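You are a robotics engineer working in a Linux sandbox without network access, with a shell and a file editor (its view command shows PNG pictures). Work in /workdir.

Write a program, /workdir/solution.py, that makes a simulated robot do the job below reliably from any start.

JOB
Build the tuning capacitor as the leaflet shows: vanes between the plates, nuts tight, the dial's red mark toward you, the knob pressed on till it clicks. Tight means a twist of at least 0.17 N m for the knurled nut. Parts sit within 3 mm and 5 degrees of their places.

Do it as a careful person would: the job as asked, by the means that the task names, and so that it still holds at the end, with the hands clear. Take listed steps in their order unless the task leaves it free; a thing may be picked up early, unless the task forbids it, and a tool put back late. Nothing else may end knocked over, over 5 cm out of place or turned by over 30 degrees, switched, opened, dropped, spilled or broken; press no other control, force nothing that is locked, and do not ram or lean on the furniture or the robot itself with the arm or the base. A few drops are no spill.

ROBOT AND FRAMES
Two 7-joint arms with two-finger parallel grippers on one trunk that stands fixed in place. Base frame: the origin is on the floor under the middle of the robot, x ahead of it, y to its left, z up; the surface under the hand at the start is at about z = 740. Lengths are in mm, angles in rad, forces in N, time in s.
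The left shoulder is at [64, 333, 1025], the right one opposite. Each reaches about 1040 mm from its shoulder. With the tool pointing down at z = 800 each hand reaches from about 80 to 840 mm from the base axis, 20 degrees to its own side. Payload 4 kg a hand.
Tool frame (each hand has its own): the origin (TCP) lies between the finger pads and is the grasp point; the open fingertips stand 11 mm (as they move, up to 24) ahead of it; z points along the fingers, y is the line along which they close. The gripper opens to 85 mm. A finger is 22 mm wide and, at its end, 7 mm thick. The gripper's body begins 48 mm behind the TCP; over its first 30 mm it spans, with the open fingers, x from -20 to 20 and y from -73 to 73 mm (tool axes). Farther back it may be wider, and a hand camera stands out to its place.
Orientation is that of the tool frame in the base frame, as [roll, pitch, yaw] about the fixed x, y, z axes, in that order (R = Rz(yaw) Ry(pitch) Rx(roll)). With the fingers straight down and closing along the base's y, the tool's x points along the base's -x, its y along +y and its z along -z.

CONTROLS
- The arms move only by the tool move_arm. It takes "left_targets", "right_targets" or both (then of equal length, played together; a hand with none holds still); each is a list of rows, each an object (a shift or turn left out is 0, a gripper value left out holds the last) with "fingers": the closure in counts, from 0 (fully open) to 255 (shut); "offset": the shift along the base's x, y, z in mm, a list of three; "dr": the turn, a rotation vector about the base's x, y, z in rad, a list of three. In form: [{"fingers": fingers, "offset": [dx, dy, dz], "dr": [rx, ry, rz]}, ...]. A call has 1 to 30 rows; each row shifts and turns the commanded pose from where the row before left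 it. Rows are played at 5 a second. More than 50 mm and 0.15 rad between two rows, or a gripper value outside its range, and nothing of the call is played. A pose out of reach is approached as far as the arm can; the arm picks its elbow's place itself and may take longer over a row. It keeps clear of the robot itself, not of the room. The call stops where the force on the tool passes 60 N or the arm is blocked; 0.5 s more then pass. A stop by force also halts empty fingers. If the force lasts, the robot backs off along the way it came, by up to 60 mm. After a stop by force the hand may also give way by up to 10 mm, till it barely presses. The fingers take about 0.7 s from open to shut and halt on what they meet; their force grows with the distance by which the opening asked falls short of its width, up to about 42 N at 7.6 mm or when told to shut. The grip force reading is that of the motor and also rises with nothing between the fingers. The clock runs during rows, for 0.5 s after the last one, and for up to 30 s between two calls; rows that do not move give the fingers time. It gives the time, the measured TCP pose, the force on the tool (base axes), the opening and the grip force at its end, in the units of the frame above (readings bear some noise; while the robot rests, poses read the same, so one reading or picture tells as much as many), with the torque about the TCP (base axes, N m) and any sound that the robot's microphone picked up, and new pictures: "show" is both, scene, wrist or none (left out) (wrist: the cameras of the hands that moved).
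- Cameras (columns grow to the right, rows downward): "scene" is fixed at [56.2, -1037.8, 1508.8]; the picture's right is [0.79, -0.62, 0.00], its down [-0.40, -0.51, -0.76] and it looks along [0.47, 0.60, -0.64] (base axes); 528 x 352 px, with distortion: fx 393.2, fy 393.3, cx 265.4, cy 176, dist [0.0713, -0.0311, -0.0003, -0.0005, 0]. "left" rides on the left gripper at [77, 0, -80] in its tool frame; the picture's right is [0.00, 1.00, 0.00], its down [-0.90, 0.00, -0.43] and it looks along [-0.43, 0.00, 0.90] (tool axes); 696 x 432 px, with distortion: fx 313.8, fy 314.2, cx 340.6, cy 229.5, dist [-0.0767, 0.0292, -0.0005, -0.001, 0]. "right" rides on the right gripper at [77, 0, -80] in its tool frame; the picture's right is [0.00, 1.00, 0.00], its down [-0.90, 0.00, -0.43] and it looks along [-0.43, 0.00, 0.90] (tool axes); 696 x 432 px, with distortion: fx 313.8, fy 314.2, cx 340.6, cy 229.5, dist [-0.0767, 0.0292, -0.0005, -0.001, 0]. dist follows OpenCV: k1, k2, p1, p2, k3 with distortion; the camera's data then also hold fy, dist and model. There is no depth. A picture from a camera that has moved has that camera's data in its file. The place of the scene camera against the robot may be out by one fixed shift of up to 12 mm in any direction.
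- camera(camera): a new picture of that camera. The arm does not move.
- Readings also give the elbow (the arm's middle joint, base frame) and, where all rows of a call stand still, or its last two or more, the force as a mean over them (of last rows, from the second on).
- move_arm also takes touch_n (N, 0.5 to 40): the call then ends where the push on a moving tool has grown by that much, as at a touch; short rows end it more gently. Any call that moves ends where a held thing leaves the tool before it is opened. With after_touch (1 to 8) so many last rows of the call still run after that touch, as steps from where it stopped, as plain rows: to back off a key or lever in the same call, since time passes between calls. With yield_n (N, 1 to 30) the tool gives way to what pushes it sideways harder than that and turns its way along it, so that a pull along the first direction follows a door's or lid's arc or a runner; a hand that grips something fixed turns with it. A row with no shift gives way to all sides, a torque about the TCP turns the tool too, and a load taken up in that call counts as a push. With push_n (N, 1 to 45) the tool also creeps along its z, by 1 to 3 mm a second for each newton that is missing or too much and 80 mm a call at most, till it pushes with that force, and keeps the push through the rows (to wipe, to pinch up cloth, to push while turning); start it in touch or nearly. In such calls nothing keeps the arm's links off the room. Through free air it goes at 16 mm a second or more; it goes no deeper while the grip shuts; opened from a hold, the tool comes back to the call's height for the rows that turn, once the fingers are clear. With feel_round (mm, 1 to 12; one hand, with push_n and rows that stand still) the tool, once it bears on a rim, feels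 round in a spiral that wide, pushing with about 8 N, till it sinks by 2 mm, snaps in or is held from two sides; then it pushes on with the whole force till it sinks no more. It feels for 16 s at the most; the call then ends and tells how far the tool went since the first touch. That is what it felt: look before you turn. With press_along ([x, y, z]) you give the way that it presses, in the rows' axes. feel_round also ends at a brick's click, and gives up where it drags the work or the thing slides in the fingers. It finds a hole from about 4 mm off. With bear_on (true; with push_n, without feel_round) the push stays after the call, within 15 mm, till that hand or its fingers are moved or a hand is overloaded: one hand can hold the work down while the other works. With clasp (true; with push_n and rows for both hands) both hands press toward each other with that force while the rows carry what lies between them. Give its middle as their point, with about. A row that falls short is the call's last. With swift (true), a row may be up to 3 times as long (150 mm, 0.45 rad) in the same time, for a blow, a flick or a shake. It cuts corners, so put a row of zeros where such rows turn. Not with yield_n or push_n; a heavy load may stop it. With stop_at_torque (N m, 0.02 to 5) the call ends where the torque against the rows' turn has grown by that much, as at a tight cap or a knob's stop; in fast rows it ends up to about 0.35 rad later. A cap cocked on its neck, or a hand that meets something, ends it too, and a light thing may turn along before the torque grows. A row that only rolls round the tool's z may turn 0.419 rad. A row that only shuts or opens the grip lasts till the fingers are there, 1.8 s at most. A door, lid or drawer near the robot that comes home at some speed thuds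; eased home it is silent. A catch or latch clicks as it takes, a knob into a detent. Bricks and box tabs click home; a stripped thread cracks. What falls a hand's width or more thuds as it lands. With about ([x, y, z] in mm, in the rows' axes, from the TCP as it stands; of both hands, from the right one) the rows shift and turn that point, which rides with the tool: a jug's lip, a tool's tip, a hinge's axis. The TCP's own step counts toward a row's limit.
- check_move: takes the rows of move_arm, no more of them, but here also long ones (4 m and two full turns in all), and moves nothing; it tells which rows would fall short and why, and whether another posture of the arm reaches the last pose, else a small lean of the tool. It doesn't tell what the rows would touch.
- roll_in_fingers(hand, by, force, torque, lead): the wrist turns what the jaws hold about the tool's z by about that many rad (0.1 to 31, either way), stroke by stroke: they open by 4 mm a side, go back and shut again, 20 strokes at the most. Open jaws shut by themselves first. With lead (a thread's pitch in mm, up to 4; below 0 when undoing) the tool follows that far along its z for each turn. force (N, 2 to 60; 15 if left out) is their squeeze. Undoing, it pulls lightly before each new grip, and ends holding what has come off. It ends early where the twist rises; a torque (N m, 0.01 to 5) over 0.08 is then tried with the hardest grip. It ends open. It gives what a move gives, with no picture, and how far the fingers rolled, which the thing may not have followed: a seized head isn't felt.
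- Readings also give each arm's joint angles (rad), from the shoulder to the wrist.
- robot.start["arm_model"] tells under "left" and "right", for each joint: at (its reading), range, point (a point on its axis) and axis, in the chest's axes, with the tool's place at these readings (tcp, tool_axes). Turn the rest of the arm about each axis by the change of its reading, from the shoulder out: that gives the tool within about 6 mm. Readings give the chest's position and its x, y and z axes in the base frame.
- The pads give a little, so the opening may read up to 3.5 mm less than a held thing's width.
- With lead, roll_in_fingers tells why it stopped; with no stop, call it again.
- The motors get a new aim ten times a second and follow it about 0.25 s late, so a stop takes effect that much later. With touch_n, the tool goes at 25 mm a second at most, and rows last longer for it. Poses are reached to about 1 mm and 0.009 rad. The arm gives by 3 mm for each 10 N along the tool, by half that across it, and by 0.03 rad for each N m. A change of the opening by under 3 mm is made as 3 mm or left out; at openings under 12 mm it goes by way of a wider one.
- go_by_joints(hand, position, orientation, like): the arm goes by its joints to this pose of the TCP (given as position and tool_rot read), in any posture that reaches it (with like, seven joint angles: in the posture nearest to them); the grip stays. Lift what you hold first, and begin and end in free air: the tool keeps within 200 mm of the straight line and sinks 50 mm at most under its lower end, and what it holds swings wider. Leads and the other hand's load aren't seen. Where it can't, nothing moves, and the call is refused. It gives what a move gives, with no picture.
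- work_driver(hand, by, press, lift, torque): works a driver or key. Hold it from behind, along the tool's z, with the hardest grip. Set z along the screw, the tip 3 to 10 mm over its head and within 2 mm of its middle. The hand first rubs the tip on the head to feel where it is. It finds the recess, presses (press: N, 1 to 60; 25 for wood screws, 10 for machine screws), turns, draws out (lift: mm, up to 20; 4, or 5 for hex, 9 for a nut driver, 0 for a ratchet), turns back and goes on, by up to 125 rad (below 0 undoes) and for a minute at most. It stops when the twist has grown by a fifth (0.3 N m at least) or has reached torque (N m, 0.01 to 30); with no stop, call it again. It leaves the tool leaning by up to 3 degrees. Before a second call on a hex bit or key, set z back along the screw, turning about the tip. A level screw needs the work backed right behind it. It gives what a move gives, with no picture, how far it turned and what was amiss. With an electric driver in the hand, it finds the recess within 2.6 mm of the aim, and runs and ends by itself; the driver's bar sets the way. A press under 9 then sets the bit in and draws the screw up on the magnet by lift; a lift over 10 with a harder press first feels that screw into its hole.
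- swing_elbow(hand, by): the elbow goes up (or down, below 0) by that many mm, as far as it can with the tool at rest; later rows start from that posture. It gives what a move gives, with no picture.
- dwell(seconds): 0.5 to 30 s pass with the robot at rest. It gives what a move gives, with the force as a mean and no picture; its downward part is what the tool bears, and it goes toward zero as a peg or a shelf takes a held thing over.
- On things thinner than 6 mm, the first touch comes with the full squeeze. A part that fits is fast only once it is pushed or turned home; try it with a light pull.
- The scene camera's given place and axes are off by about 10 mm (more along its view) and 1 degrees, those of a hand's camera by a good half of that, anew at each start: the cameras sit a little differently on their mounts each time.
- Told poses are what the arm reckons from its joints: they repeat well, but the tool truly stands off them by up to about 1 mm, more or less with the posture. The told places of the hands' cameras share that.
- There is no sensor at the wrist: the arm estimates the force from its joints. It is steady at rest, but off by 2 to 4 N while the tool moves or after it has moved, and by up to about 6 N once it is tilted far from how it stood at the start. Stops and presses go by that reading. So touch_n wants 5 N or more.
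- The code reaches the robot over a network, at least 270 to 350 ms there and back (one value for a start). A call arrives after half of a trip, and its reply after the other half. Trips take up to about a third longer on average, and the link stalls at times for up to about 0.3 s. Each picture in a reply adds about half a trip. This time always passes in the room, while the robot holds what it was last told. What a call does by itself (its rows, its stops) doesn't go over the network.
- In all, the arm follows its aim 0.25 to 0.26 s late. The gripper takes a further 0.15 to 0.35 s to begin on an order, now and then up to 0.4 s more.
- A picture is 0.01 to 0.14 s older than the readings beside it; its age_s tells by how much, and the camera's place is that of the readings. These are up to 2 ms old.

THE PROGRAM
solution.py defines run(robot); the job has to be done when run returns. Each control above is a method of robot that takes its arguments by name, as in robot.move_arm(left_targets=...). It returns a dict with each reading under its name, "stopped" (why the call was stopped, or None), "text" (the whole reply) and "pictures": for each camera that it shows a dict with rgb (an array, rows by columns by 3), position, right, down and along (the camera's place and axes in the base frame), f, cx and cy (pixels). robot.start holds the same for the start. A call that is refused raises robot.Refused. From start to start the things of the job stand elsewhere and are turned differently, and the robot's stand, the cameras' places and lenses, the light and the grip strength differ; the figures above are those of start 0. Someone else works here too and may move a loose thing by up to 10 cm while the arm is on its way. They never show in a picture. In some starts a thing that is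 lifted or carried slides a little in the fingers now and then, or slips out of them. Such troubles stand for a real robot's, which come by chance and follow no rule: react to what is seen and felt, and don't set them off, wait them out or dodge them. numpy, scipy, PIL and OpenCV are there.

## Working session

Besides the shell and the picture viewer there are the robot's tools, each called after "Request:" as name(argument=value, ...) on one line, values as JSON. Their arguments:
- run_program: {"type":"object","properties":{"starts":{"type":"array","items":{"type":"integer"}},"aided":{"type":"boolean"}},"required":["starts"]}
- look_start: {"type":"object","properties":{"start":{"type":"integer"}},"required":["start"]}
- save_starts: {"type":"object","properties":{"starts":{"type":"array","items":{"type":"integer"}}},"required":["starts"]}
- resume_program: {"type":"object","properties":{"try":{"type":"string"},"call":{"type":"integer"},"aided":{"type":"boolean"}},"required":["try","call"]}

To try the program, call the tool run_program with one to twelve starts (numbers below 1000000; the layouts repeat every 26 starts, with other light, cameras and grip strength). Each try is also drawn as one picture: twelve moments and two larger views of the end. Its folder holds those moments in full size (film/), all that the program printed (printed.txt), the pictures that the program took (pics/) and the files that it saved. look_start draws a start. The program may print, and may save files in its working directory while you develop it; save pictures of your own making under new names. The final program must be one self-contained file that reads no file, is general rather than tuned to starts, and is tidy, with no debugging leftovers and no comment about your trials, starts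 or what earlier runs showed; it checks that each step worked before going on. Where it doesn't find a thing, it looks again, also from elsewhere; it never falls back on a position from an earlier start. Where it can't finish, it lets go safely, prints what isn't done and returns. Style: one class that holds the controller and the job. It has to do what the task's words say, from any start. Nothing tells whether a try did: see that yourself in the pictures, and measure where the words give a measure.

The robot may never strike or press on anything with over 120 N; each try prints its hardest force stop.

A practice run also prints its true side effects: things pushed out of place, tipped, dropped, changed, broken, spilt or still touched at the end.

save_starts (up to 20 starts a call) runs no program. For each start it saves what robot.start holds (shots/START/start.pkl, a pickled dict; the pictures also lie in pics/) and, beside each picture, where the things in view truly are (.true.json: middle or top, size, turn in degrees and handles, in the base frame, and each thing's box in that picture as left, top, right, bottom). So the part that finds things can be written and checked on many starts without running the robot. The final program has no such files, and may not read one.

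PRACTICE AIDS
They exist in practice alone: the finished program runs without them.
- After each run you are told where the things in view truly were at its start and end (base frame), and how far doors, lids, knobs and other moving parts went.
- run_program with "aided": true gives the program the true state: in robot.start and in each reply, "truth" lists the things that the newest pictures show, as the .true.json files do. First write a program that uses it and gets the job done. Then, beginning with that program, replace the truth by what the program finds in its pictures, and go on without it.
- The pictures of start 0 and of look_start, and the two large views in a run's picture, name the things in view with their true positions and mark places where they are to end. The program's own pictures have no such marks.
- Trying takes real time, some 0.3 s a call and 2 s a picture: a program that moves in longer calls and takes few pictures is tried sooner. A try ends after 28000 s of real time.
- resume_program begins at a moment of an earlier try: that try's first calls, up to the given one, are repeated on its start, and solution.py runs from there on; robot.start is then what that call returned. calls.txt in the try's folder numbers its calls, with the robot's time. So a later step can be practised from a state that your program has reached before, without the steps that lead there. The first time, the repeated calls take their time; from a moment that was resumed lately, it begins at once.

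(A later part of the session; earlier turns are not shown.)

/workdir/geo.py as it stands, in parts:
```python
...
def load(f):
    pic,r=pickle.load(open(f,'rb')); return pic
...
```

```bash
cd /workdir; cat src/20_vision.py src/30_detect.py
```

```text
    # ------------------------------------------------------------------ pictures

    def make_view(self, picture, opening):
        """A picture with the tool's pose and its colour relative to the blue bench."""
        rgb = picture["rgb"].astype(np.float32)
        logs = np.log(cv2.GaussianBlur(rgb, (0, 0), 0.7) + 6)
        warmth = logs[..., 0] - logs[..., 2]
        lit = logs[..., 1] > np.percentile(logs[..., 1], 30)
        warmth -= np.percentile(warmth[lit], 15) + 0.015
        bench = np.median(logs[..., 1][lit & (abs(warmth) < 0.05)])
        return SimpleNamespace(
            rgb=rgb, warmth=warmth, light=logs[..., 1] - bench, red=logs[..., 0] - logs[..., 1],
            tool=self.camera_pose(picture) @ np.linalg.inv(self.told_mount), opening=opening,
            focal=np.array([picture["f"], picture.get("fy", picture["f"])]),
            centre=np.array([picture["cx"], picture["cy"]]), dist=picture.get("dist", np.zeros(5)))

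    @staticmethod
    def camera_pose(picture):
        u, _, v = np.linalg.svd(np.column_stack([picture["right"], picture["down"], picture["along"]]))
        pose = np.eye(4)
        pose[:3, :3], pose[:3, 3] = u @ v, picture["position"]
        return pose

    def project(self, view, points, mount=None):
        """The pixels of points given in the base frame."""
        camera = view.tool @ (self.mount if mount is None else mount)
        local = (points - camera[:3, 3]) @ camera[:3, :3]
        x, y = (np.clip(local[..., i] / np.maximum(local[..., 2], 1), -1.6, 1.6) for i in (0, 1))
        k1, k2, p1, p2, k3 = view.dist
        r2 = x * x + y * y
        gain = 1 + r2 * (k1 + r2 * (k2 + r2 * k3))
        return view.centre + view.focal * np.stack([x * gain + 2 * p1 * x * y + p2 * (r2 + 2 * x * x),
                                                    y * gain + 2 * p2 * x * y + p1 * (r2 + 2 * y * y)], -1)

    @staticmethod
    def sample(image, pixels):
        """The image at a two-dimensional array of pixels."""
        return cv2.remap(image, pixels.astype(np.float32), None, cv2.INTER_CUBIC, borderMode=cv2.BORDER_REPLICATE)

    def in_sight(self, view, points, margin):
        """Which points lie within the picture and not behind the fingers."""
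        pixels = self.project(view, points)
        height, width = view.warmth.shape
        seen = (pixels.min(-1) > 5) & (pixels[..., 0] < width - 6) & (pixels[..., 1] < height - 6)
        eye = self.mount[:3, 3]
        rays = self.apply(np.linalg.inv(view.tool), points) - eye + 1e-9
        for low, high in self.gripper_boxes(view.opening):
            a, b = (low - margin - eye) / rays, (high + margin - eye) / rays
            enter, leave = np.minimum(a, b).max(-1), np.maximum(a, b).min(-1)
            seen &= (enter > leave) | (enter > 1) | (leave < 0)
        return seen

    def behind(self, view, points, kind, pose, margin):
        """Which points are hidden from the camera by a shape at this pose."""
        inverse = np.linalg.inv(pose)
        eye, local = self.apply(inverse @ view.tool, self.mount[:3, 3]), self.apply(inverse, points)
        hidden = np.zeros(len(points), bool)
        for bottom, top, solids, cuts in SHAPES[kind]:
            below = np.flatnonzero(local[:, 2] < top - 0.5)
            start = local[below]
            low = np.maximum(start[:, 2] + 0.4, bottom)
            heights = low[:, None] + (top - low)[:, None] * np.linspace(0, 1, 2 + int((top - bottom) / 2))
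            share = (heights - start[:, 2:]) / (eye[2] - start[:, 2:])
            path = start[:, None] + share[..., None] * (eye - start)[:, None]
            hidden[below] |= (self.distance(solids, cuts, path) < margin).any(1)
        return hidden

    # ------------------------------------------------------------------ fitting shapes to edges

    def model_edges(self, view, kind, pose, covers=()):
        """Points on the visible edges of a shape, with tangents and normals, in the shape's frame."""
        eye = self.apply(np.linalg.inv(pose) @ view.tool, self.mount[:3, 3])
        rows = []
        for (bottom, top, solids, _), (points, normals, cut) in zip(SHAPES[kind], self.outlines[kind]):
            tangents = normals[:, ::-1] * (-1, 1)
            flat = np.zeros((len(points), 1))
            rim = np.hstack([points, flat + top, tangents, flat, normals, flat])
            if top - bottom < 12 or kind == "knob":
                rows.append(rim)
            sight = eye[:2] - points
            flank = (sight * normals).sum(1) / (eye[2] - top) * (top - bottom)
            if kind in ("vane", "dial", "knob"):
                foot = rim[(flank > 1.5) & ~cut]
                foot[:, 2] = bottom
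                rows.append(foot)
            if top - bottom >= 12:
                for x, y, half_x, half_y, radius in solids:
                    towards = (eye[:2] - (x, y)) / np.linalg.norm(eye[:2] - (x, y))
                    for side in (-1, 1):
                        out = side * np.array([-towards[1], towards[0]])
                        edge = (x, y) + np.sign(out) * (half_x, half_y) + radius * out
                        rows.append([(*edge, z, 0, 0, 1, *out, 0) for z in np.arange(bottom + 2, top - 2, 2.0)])
        rows = np.vstack(rows)
        points = self.apply(pose, rows[:, :3])
        clear = self.apply(pose, rows[:, :3] + 0.8 * rows[:, 6:])
        seen = self.in_sight(view, points, 1.0) & ~self.behind(view, clear, kind, pose, 0.3)
        for other, place in covers:
            seen &= ~self.behind(view, points, other, place, 1.5)
        return rows[seen]

    def edge_pixels(self, view, pose, rows):
        """The pixels of model edge points and the edges' outward normals in the picture."""
        pixels, ahead, out = (self.project(view, self.apply(pose, rows[:, :3] + step))
                              for step in (0, 0.1 * rows[:, 3:6], 0.1 * rows[:, 6:]))
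        normals = (ahead - pixels)[:, ::-1] * (1, -1)
        normals *= np.sign((normals * (out - pixels)).sum(1))[:, None]
        return pixels, normals / (np.linalg.norm(normals, axis=1)[:, None] + 1e-12)

    def find_edges(self, view, pose, rows, reach):
        """Searches across each model edge for the picture's edge, up to reach pixels either way."""
        pixels, normals = self.edge_pixels(view, pose, rows)
        steps = np.arange(-reach - 2, reach + 2.1, 0.5)
        across = pixels[:, None] + steps[:, None] * normals[:, None]
        along = (normals[:, ::-1] * (1, -1))[:, None]
        profile = sum(self.sample(view.rgb, across + k * along) for k in (-1, 0, 1)) / 3
        slope = cv2.filter2D(profile, -1, np.array([[-1, -4, -5, 0, 5, 4, 1]]) / 16.0)
        strength = np.linalg.norm(slope, axis=2)[:, 3:-3]
        steps, middle = steps[4:-4], strength[:, 1:-1]
        peaks = (middle >= strength[:, :-2]) & (middle > strength[:, 2:])
        best = (np.sqrt(middle) * peaks * np.exp(-0.5 * (steps / reach) ** 2)).argmax(1)
        index = np.arange(len(rows))
        before, peak, after = (strength[index, best + k] for k in (0, 1, 2))
        shift = steps[best] + 0.25 * (after - before) / np.maximum(2 * peak - before - after, 1e-6)
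        weight = peaks[index, best] * np.clip((peak - 3) / 12, 0, 1)
        return SimpleNamespace(view=view, points=rows[:, :3], normals=normals, weight=weight,
                               pixels=pixels + np.clip(shift, -reach, reach)[:, None] * normals)

    def edge_errors(self, edges, pose, mount=None):
        pixels = self.project(edges.view, self.apply(pose, edges.points), mount)
        return ((pixels - edges.pixels) * edges.normals).sum(1)

    def solve(self, errors, spread, start, scale):
        """Robust Gauss-Newton fit of errors (pixels, weights), each unknown held near zero by its spread."""
        spread, values = np.array(spread, float), np.array(start, float)
        free = np.flatnonzero(spread > 0)
        for _ in range(5):
            error, weight = errors(values)
            jacobian = np.array([(errors(values + 1e-4 * np.eye(len(values))[i])[0] - error) / 1e-4 for i in free])
            weighted = jacobian * weight / (1 + (error / scale) ** 2)
            prior = 1 / spread[free] ** 2
            values[free] -= np.linalg.solve(weighted @ jacobian.T + np.diag(prior),
                                            weighted @ error + prior * values[free])
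        return values

    def fit(self, view, kind, guess, spread, covers=(), reaches=(6, 4, 2.5, 2)):
        """Fits a shape to a picture.  Gives its pose and the share of its edges that were found there."""
        def placed(values):
            return guess @ self.pose(values[:3], values[3:])

        values = np.zeros(6)
        for reach in reaches:
            rows = self.model_edges(view, kind, placed(values), covers)
            if len(rows) < 15:
                return guess, 0.0
            edges = self.find_edges(view, placed(values), rows, reach)
            values = self.solve(lambda v: (self.edge_errors(edges, placed(v)), edges.weight),
                                spread, values, reach / 4)
        close = abs(self.edge_errors(edges, placed(values))) < 0.8
        return placed(values), float(np.mean(close & (edges.weight > 0.15)))

    # ------------------------------------------------------------------ finding things on the bench

    @staticmethod
    def grid(centre, half, height, step=2.0):
        """A level square of points round a centre; rows run along x."""
        ticks = np.arange(-round(half / step), round(half / step) + 1) * step
        x, y = np.meshgrid(centre[0] + ticks, centre[1] + ticks, indexing="ij")
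        return np.stack([x, y, np.full_like(x, height)], -1)

    def colours(self, view, points):
        """How far the picture shows something other than bench, brass, and black at these points."""
        pixels = self.project(view, points)
        warmth, light = self.sample(view.warmth, pixels), self.sample(view.light, pixels)
        return (np.clip((warmth - 0.04) / 0.08, 0, 1), np.clip((warmth - 0.55) / 0.2, 0, 1),
                np.clip((-0.5 - light) / 0.4, 0, 1))

    def footprint(self, kind, points):
        """Signed distance from a shape as seen from above."""
        return np.min([self.distance(solids, cuts, points) for _, _, solids, cuts in SHAPES[kind]], 0)

    def candidates(self, view, kind, centre, half):
        """Where a flat template of this kind matches the picture, best first, as (score, pose)."""
        level = {"vane": 2, "dial": 2, "jig": 12}.get(kind, SHAPES[kind][-1][1])
        size = {"plate": 58, "bridge": 58, "jig": 80}.get(kind, 36)
        points = self.grid(centre, half + size, self.bench + level)
        solid, brass, dark = self.colours(view, points)
        seen = self.in_sight(view, points, 4).astype(np.float32)
        filled = {"vane": solid * (0.4 + 0.6 * brass), "dial": solid, "jig": solid,
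                  "knob": np.maximum(solid, dark) * (1 - brass)}.get(kind, solid * (1 - brass))
        gap = {"knob": 12, "nut": 8, "jig": 5}.get(kind, 1.5)
        yaws = {"nut": [0], "knob": [0], "dial": [0], "jig": range(-40, 41, 5)}.get(kind, range(0, 360, 8))
        scores = []
        for yaw in np.radians(yaws):
            local = self.apply(self.pose(turn=(0, 0, -yaw)), self.grid((0, 0), size, 0))
            away = self.footprint(kind, local) + (3 if kind == "knob" else 0)
            means = []
            for image, mask in ((filled, away < -0.5), (solid, (away > gap) & (away < gap + 5))):
                mask = (mask / mask.sum()).astype(np.float32)
                known = cv2.matchTemplate(seen, mask, cv2.TM_CCORR)
                means.append(cv2.matchTemplate(image * seen, mask, cv2.TM_CCORR) / np.maximum(known, 0.7))
            scores.append(means[0] - means[1])
        best, turns = np.max(scores, 0), np.radians(yaws)[np.argmax(scores, 0)]
        places = self.grid(centre, half, self.bench)
        found = []
        while best.max() > 0.6 and len(found) < 12:
            cell = np.unravel_index(best.argmax(), best.shape)
            found.append((float(best[cell]), self.pose(places[cell], (0, 0, turns[cell]))))
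            best[np.linalg.norm(places - places[cell], axis=2) < 28] = 0
        return found

    def rings(self, view, image, pose, height, radii, count=48):
        """An image's values on circles round a shape's axis; not a number where they are out of sight."""
        angles = np.linspace(0, 2 * np.pi, count, endpoint=False)
        radius, angle = np.meshgrid(radii, angles, indexing="ij")
        points = self.apply(pose, np.stack([radius * np.cos(angle), radius * np.sin(angle), 0 * angle + height], -1))
        return np.ma.array(self.sample(image, self.project(view, points)), mask=~self.in_sight(view, points, 1))

    def red_mark(self, view, pose):
        """The dial's pose turned so that its red mark points along -x, or None if no mark shows."""
        red = self.rings(view, view.red, pose, 1.6, np.arange(13, 19.1, 1), 180)
        weight = np.clip((red - np.ma.median(red)).filled(0) - 0.25, 0, 0.25).sum(0)
        if weight.sum() < 3:
            return None
        angle = np.angle(np.sum(weight * np.exp(1j * np.linspace(0, 2 * np.pi, 180, endpoint=False))))
        return pose @ self.pose(turn=(0, 0, angle - np.pi))

    def identify(self, view, kind, guess):
        """Fits a part lying near a guess and checks its looks.  Gives (pose, quality)."""
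        turn = 0.15 if kind in ("plate", "vane", "bridge") else 0
        if kind == "dial":
            guess = self.red_mark(view, guess)
            if guess is None:
                return None, 0.0
        pose, quality = self.fit(view, kind, guess, (4, 4, 0.3, 0, 0, turn), [("jig", self.jig)])
        if kind == "dial":
            pose = self.red_mark(view, pose)
        elif kind in ("nut", "knob"):
            top = SHAPES[kind][-1][1]
            centre, face, rim = (np.ma.median(self.rings(view, view.light, pose, top, radii))
                                 for radii in ((0.5, 1.2), (4.5, 6), (12.6,)))
            pierced = centre < face - 0.4
            if np.ma.is_masked(pierced) or pierced != (kind == "nut") or (kind == "knob" and not rim < face - 0.4):
                pose = None
        return pose, 0.0 if pose is None else quality

    def parts_in(self, view, centre, half, kinds=tuple(SHAPES)[:-1]):
        """The loose parts that a picture shows within a square of the bench."""
        found = []
        for kind in kinds:
            for score, guess in self.candidates(view, kind, centre, half):
                pose, quality = self.identify(view, kind, guess)
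                if quality > (0.35 if kind == "knob" else 0.55):
                    found.append(SimpleNamespace(kind=kind, pose=pose, score=score + quality))
        return found

    @staticmethod
    def distinct(parts):
        """Keeps the best of the finds that lie at one place."""
        kept = []
        for part in sorted(parts, key=lambda part: -part.score):
            if all(np.linalg.norm(part.pose[:2, 3] - other.pose[:2, 3]) > 22 for other in kept):
                kept.append(part)
        return kept
```

```bash
cd /workdir; cat off.py explib.py t3.py; cat solution.py | head -150
```

```text
import pickle,numpy as np,cv2,glob,json
from core import *
import core
inv=np.linalg.inv
def mk(start=0,he=None):
    b=Builder.__new__(Builder); st=pickle.load(open(f'shots/{start}/start.pkl','rb'))
    T=np.eye(4); T[:3,:3]=Rotation.from_euler('xyz',st['right_tool_rot']).as_matrix(); T[:3,3]=st['right_position']
    b.told_mount=inv(T)@b.camera_pose(st['pictures']['right']); b.mount=b.told_mount.copy()
    if he is not None: b.mount=b.told_mount@b.pose(he[:3],he[3:])
    b.outlines={k:[b.outline(s,c) for _,_,s,c in L] for k,L in SHAPES.items()}
    b.bench=740.; b.st=st
    return b
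def lv(b,f):
    pic,r=pickle.load(open(f,'rb')); return b.make_view(pic,r['right_gripper_width'])
def draw(b,v,items,sc=4,size=(150,110),ctr=None):
    px=[];ed=[]
    for kind,pose,*cov in items:
        rows=b.model_edges(v,kind,pose,cov[0] if cov else ())
        if len(rows)==0: continue
        px.append(b.edge_pixels(v,pose,rows)[0]); e=b.find_edges(v,pose,rows,2); ed.append(e.pixels[e.weight>.15])
    px=np.vstack(px) if px else np.array([[340,300.]]); ed=np.vstack(ed) if ed else px
    c=(px.min(0)+px.max(0))/2 if ctr is None else np.array(ctr); o=np.round(c-np.array(size)/2)
    M=np.array([[sc,0,-o[0]*sc+(sc-1)/2],[0,sc,-o[1]*sc+(sc-1)/2]])
    im=cv2.warpAffine(((v.rgb/255)**.8*255).astype(np.uint8),M,(int(size[0]*sc),int(size[1]*sc)),flags=cv2.INTER_CUBIC)
    for P,col in((ed,(255,0,255)),(px,(0,255,0))):
        for p in P@M[:,:2].T+M[:,2]: cv2.circle(im,(int(p[0]*8),int(p[1]*8)),8,col,-1,cv2.LINE_AA,3)
    return im[::-1,::-1]
def sheet(ims,nc,f='tmp/a.png'):
    ims=list(ims)
    while len(ims)%nc: ims.append(ims[0]*0)
    cv2.imwrite(f,np.vstack([np.hstack(ims[i:i+nc]) for i in range(0,len(ims),nc)])[...,::-1])
def txt(im,s):
    im=np.ascontiguousarray(im); cv2.putText(im,s,(3,16),0,.5,(255,255,0),1,cv2.LINE_AA); return im
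def pv(T): return np.r_[T[:3,3].round(2),np.degrees(Rotation.from_matrix(T[:3,:3]).as_rotvec()).round(2)]
np.set_printoptions(suppress=True,linewidth=200)
import numpy as np, cv2, pickle
from scipy.spatial.transform import Rotation as Rot
DOWN=np.diag([-1.,1.,-1.])
Ry=lambda a:Rot.from_euler('y',a,degrees=True).as_matrix()
Rx=lambda a:Rot.from_euler('x',a,degrees=True).as_matrix()
Rz=lambda a:Rot.from_euler('z',a,degrees=True).as_matrix()
class J:
    def __init__(s,robot):
        s.r=robot; s.last=robot.start
        s.p=np.array(s.last['right_position'],float); s.R=Rot.from_euler('xyz',s.last['right_tool_rot']).as_matrix()
    def meas(s):
        return np.array(s.last['right_position'],float),Rot.from_euler('xyz',s.last['right_tool_rot']).as_matrix()
    def go(s,p,R=None,f=None,step=40,hold=0,**kw):
        if R is None: R=s.R
        d=np.array(p,float)-s.p; w=Rot.from_matrix(R@s.R.T).as_rotvec()
        n=int(max(1,np.ceil(np.linalg.norm(d)/step),np.ceil(np.linalg.norm(w)/0.14)))
        row={'offset':list(d/n),'dr':list(w/n)}
        if f is not None: row['fingers']=f
        rows=[row]*n+[{'offset':[0,0,0]}]*hold
        for i in range(0,len(rows),30):
            s.last=s.r.move_arm(right_targets=rows[i:i+30],**kw)
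        s.p=np.array(p,float); s.R=R
        s.rep()
    def rep(s):
        l=s.last; p,R=s.meas()
        print('t',l['t'],'p',p,'dp',np.round(p-s.p,1),'dr',np.round(Rot.from_matrix(R@s.R.T).as_rotvec()*57.3,2),'F',l['right_contact_force'],'M',l['right_moment'],'w',l['right_gripper_width'],l['right_grasp_force'],l['stopped'],[x for x in l['text'].split('\n') if not x.startswith(('left_','right_','chest','t:','right joints'))])
    def snap(s,name,cam='right'):
        o=s.r.camera(camera=cam)
        pic=o['pictures'][cam]
        pickle.dump((pic,{k:v for k,v in s.last.items() if k!='pictures'}),open(name+'.pkl','wb'))
        cv2.imwrite(name+'.png',pic['rgb'][::-1,::-1,::-1])
        return o
from off import *
import time
names={'plate':'stator plate','vane':'rotor vane','bridge':'ceramic bridge','nut':'knurled nut','dial':'tuning dial','knob':'tuning knob'}
for s in range(26):
    b=mk(s); v=b.make_view(b.st['pictures']['right'],85); t0=time.time()
    c=b.candidates(v,'jig',(550,-500),350)
    b.jig,q=b.fit(v,'jig',c[0][1],(5,5,5,.01,.01,.1))
    T=json.load(open(f'shots/{s}/pics/000_right.true.json'))['things']
    F=b.distinct(b.parts_in(v,b.jig[:2,3],400)); bad=[]
    for f in F:
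        d=min([np.linalg.norm(f.pose[:2,3]-t['centre'][:2]) for t in T if t['name']==names[f.kind]]+[999])
        if d>28: bad.append((f.kind,pv(f.pose)[:2],round(f.score,2)))
    print(s,[round(x[0],2) for x in c],pv(b.jig)[[0,1,2,5]],round(q,2),len(F),len(T),bad,round(time.time()-t0,1))
b=mk(0,np.load('he0.npy'));C='runs/006_start0/';ims=[]
for k,off,tip in(('plate',(0,26),4.5+23),('vane',(0,0),27),('nut',(0,0),31),('bridge',(-8.5,0),26.5),('dial',(0,0),27)):
  for w in('grip','up'):
    v=lv(b,C+k+'_'+w+'.pkl'); G=b.pose((*off,tip),(0,0,np.pi/2)); G[:3,:3]=G[:3,:3]@DOWN
    T,q=b.fit(v,k,v.tool@inv(G),(2,2,1,.05,.05,.05)); print(k,w,pv(inv(G@inv(v.tool)@T)),round(q,2))
    if w=='up': ims.append(draw(b,v,[(k,T)],2.5 if k in('plate','bridge') else 5,(240,240) if k in('plate','bridge') else (120,120)))
sheet(ims,3)
import numpy as np, cv2, pickle
from scipy.spatial.transform import Rotation as Rot
DOWN=np.diag([-1.,1.,-1.])
Ry=lambda a:Rot.from_euler('y',a,degrees=True).as_matrix()
Rx=lambda a:Rot.from_euler('x',a,degrees=True).as_matrix()
Rz=lambda a:Rot.from_euler('z',a,degrees=True).as_matrix()
class J:
    def __init__(s,robot):
        s.r=robot; s.last=robot.start
        s.p=np.array(s.last['right_position'],float); s.R=Rot.from_euler('xyz',s.last['right_tool_rot']).as_matrix()
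    def meas(s):
        return np.array(s.last['right_position'],float),Rot.from_euler('xyz',s.last['right_tool_rot']).as_matrix()
    def go(s,p,R=None,f=None,step=40,hold=0,**kw):
        if R is None: R=s.R
        d=np.array(p,float)-s.p; w=Rot.from_matrix(R@s.R.T).as_rotvec()
        n=int(max(1,np.ceil(np.linalg.norm(d)/step),np.ceil(np.linalg.norm(w)/0.14)))
        row={'offset':list(d/n),'dr':list(w/n)}
        if f is not None: row['fingers']=f
        rows=[row]*n+[{'offset':[0,0,0]}]*hold
        for i in range(0,len(rows),30):
            s.last=s.r.move_arm(right_targets=rows[i:i+30],**kw)
        s.p=np.array(p,float); s.R=R
        s.rep()
    def rep(s):
        l=s.last; p,R=s.meas()
        print('t',l['t'],'p',p,'dp',np.round(p-s.p,1),'dr',np.round(Rot.from_matrix(R@s.R.T).as_rotvec()*57.3,2),'F',l['right_contact_force'],'M',l['right_moment'],'w',l['right_gripper_width'],l['right_grasp_force'],l['stopped'],[x for x in l['text'].split('\n') if not x.startswith(('left_','right_','chest','t:','right joints'))])
    def snap(s,name,cam='right'):
        o=s.r.camera(camera=cam)
        pic=o['pictures'][cam]
        pickle.dump((pic,{k:v for k,v in s.last.items() if k!='pictures'}),open(name+'.pkl','wb'))
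        cv2.imwrite(name+'.png',pic['rgb'][::-1,::-1,::-1])
        return o
def run(robot):
    j=J(robot); rng=np.random.default_rng(0)
    R=Rz(90)@DOWN
    j.go([544,-500,900],R)
    rep=j.rep; j.rep=lambda:None
    for step in (1,2,3,5,10):
        E=[]
        for k in range(8):
            t=np.array([544,-500,880])+rng.uniform(-1.5,1.5,3)
            j.go(t+[0,0,3*step+0.0],step=20)
            j.go(t,step=step+.01,hold=0)
            p,Rm=j.meas(); E.append(np.r_[p-t,Rot.from_matrix(Rm@R.T).as_rotvec()*57.3])
        E=np.array(E); print('step',step,E.mean(0).round(2),E.std(0).round(2),np.abs(E).max(0).round(2))
    j.rep=rep
    j.go([400,-380,950],DOWN)
    # left camera looks along -y at the right hand
    Rl0=Rot.from_euler('xyz',robot.start['left_tool_rot']).as_matrix(); pl=np.array(robot.start['left_position'])
    Rl=Rz(-90)@Ry(-64)@DOWN
    w=Rot.from_matrix(Rl@Rl0.T).as_rotvec(); d=np.array([400,-200,980])-pl
    o=robot.move_arm(left_targets=[{'offset':list(d/20),'dr':list(w/20)}]*20); print(o['text'])
    for f in (0,120,200):
        j.go([400,-380,900],Rz(90)@DOWN,f=f,hold=5); j.snap(f'g90_{f}','left')
    j.go([400,-380,900],Rz(180)@DOWN,f=200,hold=5); j.snap(f'g180_200','left')
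    j.go([400,-380,900],Rz(0)@DOWN,f=200,hold=5) if 0 else None
    def show(name,xy,yaw,fo,z):
        R=Rz(yaw)@DOWN
        j.go([xy[0],xy[1],900],R,f=fo); j.go([xy[0],xy[1],z+12]); j.go([xy[0],xy[1],z],step=3); j.snap(name+'_pre')
        j.go(j.p,f=255,hold=3); j.snap(name+'_grip')
        j.go([xy[0],xy[1],900]); j.snap(name+'_up')
        j.go([400,-330,960],Rz(90)@DOWN);j.go([400,-290,990],Rx(70)@Rz(90)@DOWN) if 0 else None
        j.go([400,-330,930],Rz(90)@DOWN); j.snap(name+'_side','left')
        j.go([400,-330,930],Rx(65)@Rz(90)@DOWN); j.snap(name+'_under','left')
        j.go([400,-330,930],Rz(90)@DOWN)
        j.go([xy[0],xy[1],900],R); j.go([xy[0],xy[1],z+12]); j.go([xy[0],xy[1],z],step=3); j.go(j.p,f=fo,hold=3); j.go([xy[0],xy[1],900])
    a=np.radians(18)
    show('plate',(352.95-26*np.sin(a),-306.2+26*np.cos(a)),108,115,740+4.5+23)
    show('vane',(348.3,-597.6),58,170,740+3+24)
    show('nut',(400,-718),90,150,740+7+24)
    show('bridge',(421.5,-497.6),80,100,740+4+22.5)
    show('dial',(606,-722),90,170,740+3+24)
```

View /workdir/start0/pics/000_right.png

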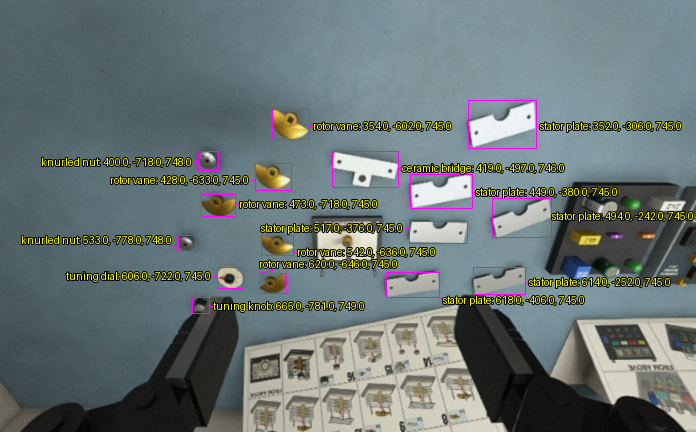

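View /workdir/start0/pics/000_scene.png

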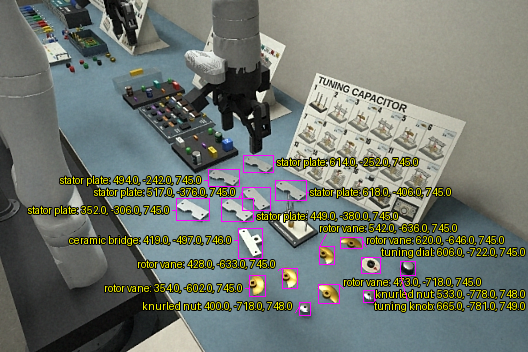

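```bash
cd /workdir; cat cal0.py | head -80; ls runs/005_start0 runs/006_start0; cat shots/0/pics/000_right.true.json | head -c 1500; cat stats2.py
```

```text
from geo import *
T=[t for t in json.load(open('shots/0/pics/000_right.true.json'))['things'] if t['name']=='stator plate']
H=[]
for t in T:
    a=np.radians(t['yaw']); 
    for s in(-1,1): H.append([t['centre'][0]+s*38*np.cos(a),t['centre'][1]+s*38*np.sin(a),749])
H=np.array(H)
fs=sorted(glob.glob('runs/005_start0/j*.pkl'))+glob.glob('runs/004_start0/b*.pkl')+glob.glob('runs/004_start0/plate.pkl')+glob.glob('runs/004_start0/leaf?1.pkl')
pics=[load(f) for f in fs]
he=np.zeros(6)
for it,rad in enumerate((13,5,2)):
    obs=[]
    for i,p in enumerate(pics):
        for k,h in enumerate(H):
            uv=proj(p,he,h); c,R=cam(p,he)
            if not(15<uv[0]<680 and 15<uv[1]<417) or (h-c)@R[:,2]<30 or (c[2]-h[2])/np.linalg.norm(c-h)<.55: continue
            g=plane(p,he,h,[1,0,0],[0,1,0],40,40,4).astype(np.float32).mean(2)
            yy,xx=np.mgrid[-18:19,-18:19]/4; t=(np.hypot(xx,yy)>2.8).astype(np.float32); t=cv2.GaussianBlur(t,(0,0),1.5)
            m=cv2.matchTemplate(g,t,cv2.TM_CCOEFF_NORMED); c0=80-18
            yy,xx=np.mgrid[:m.shape[0],:m.shape[1]]; m2=np.where(np.hypot(xx-c0,yy-c0)<rad*4,m,-1)
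            y,x=np.unravel_index(m2.argmax(),m.shape)
            if m[y,x]<.85: continue
            dx=(m[y,x+1]-m[y,x-1])/2/(2*m[y,x]-m[y,x+1]-m[y,x-1]); dy=(m[y+1,x]-m[y-1,x])/2/(2*m[y,x]-m[y+1,x]-m[y-1,x])
            obs.append((i,k,proj(p,he,h+[(x+dx-c0)/4,(y+dy-c0)/4,0])))
    def res(v):
        Hh=np.c_[v[7:].reshape(-1,2),np.full(12,v[6])]
        return np.concatenate([proj(pics[i],v[:6],Hh[k])-uv for i,k,uv in obs])
    r=least_squares(res,np.r_[he,749,H[:,:2].ravel()],loss='soft_l1',f_scale=.5,x_scale='jac')
    he=r.x[:6]; H=np.c_[r.x[7:].reshape(-1,2),np.full(12,r.x[6])]
    e=r.fun.reshape(-1,2); print(len(obs),he[:3].round(2),np.degrees(he[3:]).round(3),r.x[6],np.median(np.linalg.norm(e,axis=1)))
for i,f in enumerate(fs):
    ee=e[[o[0]==i for o in obs]]
    if len(ee):print(f[-10:],len(ee),ee.mean(0).round(2),ee.std(0).round(2))
for k,t in enumerate(T): print(t['centre'],(H[2*k]+H[2*k+1]).round(1)/2,np.linalg.norm(H[2*k]-H[2*k+1]).round(2))
np.save('he0.npy',he)
runs/005_start0:
calls.txt
f0.pkl
f0.png
f100.pkl
f100.png
f150.pkl
f150.png
f200.pkl
f200.png
f255.pkl
f255.png
film
film.png
j0.pkl
j0.png
j1.pkl
j1.png
j10.pkl
j10.png
j11.pkl
j11.png
j12.pkl
j12.png
j13.pkl
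j13.png
j14.pkl
j14.png
j2.pkl
j2.png
j3.pkl
j3.png
j4.pkl
j4.png
j5.pkl
j5.png
j6.pkl
j6.png
j7.pkl
j7.png
j8.pkl
j8.png
j9.pkl
j9.png
pics
printed.txt
solution.py

runs/006_start0:
bridge_grip.pkl
bridge_grip.png
bridge_pre.pkl
bridge_pre.png
bridge_side.pkl
bridge_side.png
bridge_under.pkl
bridge_under.png
bridge_up.pkl
bridge_up.png
calls.txt
dial_grip.pkl
dial_grip.png
dial_pre.pkl
dial_pre.png
dial_side.pkl
dial_side.png
dial_under.pkl
dial_under.png
dial_up.pkl
dial_up.png
film
film.png
g180_200.pkl
g180_200.png
g90_0.pkl
g90_0.png
g90_120.pkl
g90_120.png
g90_200.pkl
g90_200.png
nut_grip.pkl
nut_grip.png
nut_pre.pkl
nut_pre.png
nut_side.pkl
nut_side.png
nut_under.pkl
nut_under.png
nut_up.pkl
nut_up.png
pics
plate_grip.pkl
plate_grip.png
plate_pre.pkl
plate_pre.png
plate_side.pkl
plate_side.png
plate_under.pkl
plate_under.png
plate_up.pkl
plate_up.png
printed.txt
solution.py
vane_grip.pkl
vane_grip.png
vane_pre.pkl
vane_pre.png
vane_side.pkl
vane_side.png
vane_under.pkl
vane_under.png
vane_up.pkl
vane_up.png
{"time_s": 0.0, "things": [{"name": "stator plate", "centre": [449.0, -380.0, 745.0], "size": [90.0, 36.0, 9.0], "yaw": -79.0, "tilt": 0, "foot_top_z": [740.0, 749.0], "box": [410, 174, 472, 208]}, {"name": "rotor vane", "centre": [428.0, -633.0, 745.0], "size": [54.0, 36.0, 9.0], "yaw": -116.0, "tilt": 0, "foot_top_z": [740.0, 749.0], "box": [255, 163, 291, 190]}, {"name": "stator plate", "centre": [352.0, -306.0, 745.0], "size": [90.0, 36.0, 9.0], "yaw": -72.0, "tilt": 0, "foot_top_z": [740.0, 749.0], "box": [468, 100, 536, 148]}, {"name": "rotor vane", "centre": [354.0, -602.0, 745.0], "size": [54.0, 36.0, 9.0], "yaw": -122.0, "tilt": 0, "foot_top_z": [740.0, 749.0], "box": [272, 109, 309, 139]}, {"name": "stator plate", "centre": [517.0, -376.0, 745.0], "size":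 [90.0, 36.0, 9.0], "yaw": -92.0, "tilt": 0, "foot_top_z": [740.0, 749.0], "box": [409, 221, 467, 243]}, {"name": "rotor vane", "centre": [542.0, -636.0, 745.0], "size": [54.0, 36.0, 9.0], "yaw": -112.0, "tilt": 0, "foot_top_z": [740.0, 749.0], "box": [261, 235, 293, 255]}, {"name": "stator plate", "centre": [494.0, -242.0, 745.0], "size": [90.0, 36.0, 9.0], "yaw": -67.0, "tilt": 0, "foot_top_z": [740.0, 749.0], "box": [492, 198, 551, 237]}, {"name": "rotor vane", "centre": [473.0, -718.0, 745.0], "size": [54.0, 36.0, 9.0], "yaw": -86.0, "tilt": 0, "foot_top_z": [740.0, 749.0], "box": [201, 194, 235, 216]}, {"name": "stator plate", "centre": [618.0, -406.0, 745.0], "size": [90.0, 36.0, 9.0], "yaw": -80.0, "tilt": 0,import json,glob,numpy as np
for s in range(26):
    th={}
    for f in glob.glob(f'shots/{s}/pics/*.true.json'):
        for t in json.load(open(f))['things']: th[(t['name'],tuple(t['centre']))]=t
    o=[]
    for t in th.values():
        x,y=t['centre'][:2]; D=np.hypot(x-60,y+330)
        if D>690: o.append('%s D%.0f az%.0f yaw%.0f'%(t['name'].split()[1],D,np.degrees(np.arctan2(y+330,x-60)),t['yaw']))
    print(s,o)
```

```bash
cd /workdir; cat > t4.py <<'E'
from off import *
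for s in range(0,26):
    st=pickle.load(open(f'shots/{s}/start.pkl','rb'))
    p=st['right_position']; az=np.degrees(np.arctan2(p[1]+333,p[0]-60))
    print(s,p,st['right_tool_rot'],round(az),st['right_joint angles'][6],st['left_position'],st['chest position'])
print(st.keys()); print(st['arm_model']['right'])
for f in sorted(glob.glob('runs/005_start0/j*.pkl')):
    pic,r=pickle.load(open(f,'rb')); R=Rotation.from_euler('xyz',r['right_tool_rot']).as_matrix(); p=r['right_position']
    print(f[-8:],p,R[:,2].round(2),round(np.degrees(np.arctan2(-R[0,1],R[1,1]))),round(np.degrees(np.arctan2(p[1]+333,p[0]-60))),round(np.degrees(r['right_joint angles'][6])))
E
python3 t4.py
```

```text
0 [376.2, -531.5, 1107.6] [-3.141, 0.0, 3.142] -32 -2.47 [376.3, -2.2, 1125.7] [-0.1, 0.0, 1024.8]
1 [404.4, -479.1, 1101.1] [3.141, 0.0, 3.14] -23 -2.613 [369.0, -73.5, 1131.4] [-0.0, -0.0, 1024.8]
2 [475.5, -579.8, 1026.0] [-3.142, 0.002, -3.141] -31 -2.368 [371.9, -56.2, 1128.0] [0.3, -0.1, 1024.9]
3 [374.9, -524.3, 1062.9] [3.139, 0.0, -3.14] -31 -2.477 [543.1, -29.5, 1068.0] [-0.1, 0.1, 1024.8]
4 [424.7, -460.7, 1085.2] [-3.142, 0.002, -3.14] -19 -2.576 [375.9, -3.3, 1107.1] [0.1, -0.1, 1024.8]
5 [448.3, -592.5, 1043.4] [3.141, 0.0, 3.142] -34 -2.346 [374.8, -31.4, 1105.0] [-0.1, -0.0, 1024.9]
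6 [359.6, -527.6, 1078.3] [3.141, 0.0, -3.14] -33 -2.487 [376.2, -11.5, 1036.8] [0.1, -0.1, 1024.8]
7 [350.0, -525.3, 1021.9] [-3.141, 0.0, -3.141] -34 -2.463 [455.9, -59.6, 1131.3] [0.1, -0.2, 1024.8]
8 [392.9, -432.7, 1131.3] [-3.142, 0.0, -3.141] -17 -2.756 [455.6, -61.2, 1131.2] [-0.1, 0.2, 1024.7]
9 [430.5, -455.9, 1096.3] [3.142, 0.002, -3.141] -18 -2.569 [376.2, -13.3, 1101.7] [0.1, 0.1, 1024.9]
10 [300.4, -452.6, 1091.4] [-3.141, 0.0, -3.14] -26 -2.601 [538.9, -70.4, 1052.2] [0.0, 0.1, 1024.7]
11 [266.8, -374.3, 1102.6] [-3.141, 0.0, 3.141] -11 -2.398 [375.3, -24.7, 1026.4] [0.0, 0.0, 1024.7]
12 [385.3, -494.4, 1131.3] [3.141, 0.0, -3.14] -26 -2.609 [375.7, -16.0, 1097.3] [0.2, 0.0, 1024.7]
13 [391.2, -526.9, 1111.7] [-3.142, 0.0, -3.14] -30 -2.471 [454.2, -76.7, 1028.8] [0.1, -0.2, 1024.8]
14 [356.4, -553.3, 1080.8] [-3.141, 0.0, -3.141] -37 -2.424 [375.7, -23.0, 1001.6] [0.0, -0.0, 1024.7]
15 [380.1, -549.4, 1056.1] [-3.14, 0.002, -3.14] -34 -2.429 [540.9, -51.9, 1066.5] [-0.0, -0.0, 1024.8]
16 [435.4, -451.2, 1130.4] [3.142, 0.002, 3.141] -17 -2.574 [374.4, -36.8, 1094.4] [0.1, 0.1, 1024.7]
17 [342.9, -516.8, 1119.9] [3.142, 0.0, 3.142] -33 -2.531 [542.4, -30.6, 1078.4] [0.0, -0.1, 1024.7]
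18 [421.2, -464.2, 1065.7] [-3.142, 0.0, 3.141] -20 -2.559 [541.7, -41.8, 1086.3] [0.0, 0.2, 1024.7]
19 [538.8, -555.9, 1024.5] [-3.141, 0.002, -3.141] -25 -2.391 [455.0, -68.1, 1080.0] [0.1, -0.1, 1024.7]
20 [298.2, -454.3, 1085.6] [3.142, 0.0, -3.14] -27 -2.592 [375.3, -21.1, 1043.9] [-0.0, 0.1, 1024.7]
21 [442.5, -564.5, 1088.9] [-3.141, 0.0, -3.142] -31 -2.367 [374.4, -33.0, 1095.8] [-0.0, 0.1, 1025.0]
22 [341.7, -526.2, 1046.5] [-3.141, 0.0, -3.14] -34 -2.482 [542.6, -29.9, 1070.8] [0.0, 0.0, 1024.8]
23 [421.9, -483.9, 1104.5] [3.141, 0.0, -3.141] -23 -2.564 [543.2, -2.4, 1102.2] [0.1, 0.0, 1024.7]
24 [422.7, -463.2, 1091.0] [-3.14, 0.002, 3.142] -20 -2.564 [375.9, -19.8, 1054.9] [-0.2, -0.1, 1024.9]
25 [414.0, -513.7, 1112.1] [3.142, 0.0, 3.141] -27 -2.517 [373.7, -44.7, 1001.3] [0.1, -0.1, 1024.9]
dict_keys(['stopped', 'text', 't', 'left_position', 'left_tool_rot', 'left_contact_force', 'left_moment', 'left_gripper_width', 'left_grasp_force', 'left_joint angles', 'left_elbow', 'right_position', 'right_tool_rot', 'right_contact_force', 'right_moment', 'right_gripper_width', 'right_grasp_force', 'right_joint angles', 'right_elbow', 'chest position', 'chest axes', 'pictures', 'arm_model'])
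{'at': [0.01728, 0.21886, 0.64874, 1.43484, -0.13142, 1.53118, -2.51607], 'range': [[-3.05433, 3.05433], [-2.19911, 2.19911], [-3.05433, 3.05433], [0.03491, 2.53073], [-3.05433, 3.05433], [-2.04204, 2.04204], [-3.05433, 3.05433]], 'point': [[60.0, -330.0, -128.4], [60.1, -335.4, 0.0], [105.9, -341.0, 205.4], [155.2, -335.0, 409.9], [327.7, -451.8, 400.9], [413.7, -513.6, 396.8], [413.8, -513.5, 229.3]], 'axis': [[0.0, 0.0, 1.0], [-0.0172, 0.9999, 0.0], [-0.217, -0.0037, -0.9762], [0.576, 0.8068, -0.1312], [-0.8102, 0.5848, 0.0391], [0.5853, 0.8108, -0.0002], [-0.0003, 0.0004, 1.0]], 'slides': [False, False, False, False, False, False, False], 'tcp': [413.9, -513.6, 87.3], 'tool_axes': [[-1.0, -0.0004, -0.0003], [-0.0004, 1.0, -0.0004], [0.0003, -0.0004, -1.0]]}
0/j0.pkl [545.3, -521.1, 899.3] [ 0. -0. -1.] 0 -21 -143
0/j1.pkl [584.6, -520.9, 889.9] [ 0. -0. -1.] 0 -20 -145
/j10.pkl [559.4, -506.3, 889.1] [-0. -0. -1.] -135 -19 49
/j11.pkl [544.7, -500.7, 889.7] [ 0.  0. -1.] -90 -19 87
/j12.pkl [515.2, -520.9, 928.9] [ 0.  0. -1.] 180 -22 14
/j13.pkl [545.0, -491.1, 929.0] [ 0. -0. -1.] 90 -18 -70
/j14.pkl [575.0, -520.8, 928.2] [ 0. -0. -1.] 0 -20 -147
0/j2.pkl [494.7, -520.4, 864.9] [ 0.42  0.   -0.91] 0 -23 -106
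0/j3.pkl [485.2, -521.3, 829.9] [ 0.71  0.   -0.71] 0 -24 -86
0/j4.pkl [530.8, -535.2, 879.5] [ 0. -0. -1.] 45 -23 -101
0/j5.pkl [545.8, -520.6, 899.5] [-0. -0. -1.] 90 -21 -65
0/j6.pkl [544.6, -551.0, 873.8] [-0. -0. -1.] 90 -24 -61
0/j7.pkl [545.4, -595.8, 839.4] [-0.    0.64 -0.77] 90 -28 -44
0/j8.pkl [559.8, -535.0, 889.0] [ 0. -0. -1.] 135 -22 -25
0/j9.pkl [565.6, -521.1, 889.3] [-0. -0. -1.] 180 -20 12
```

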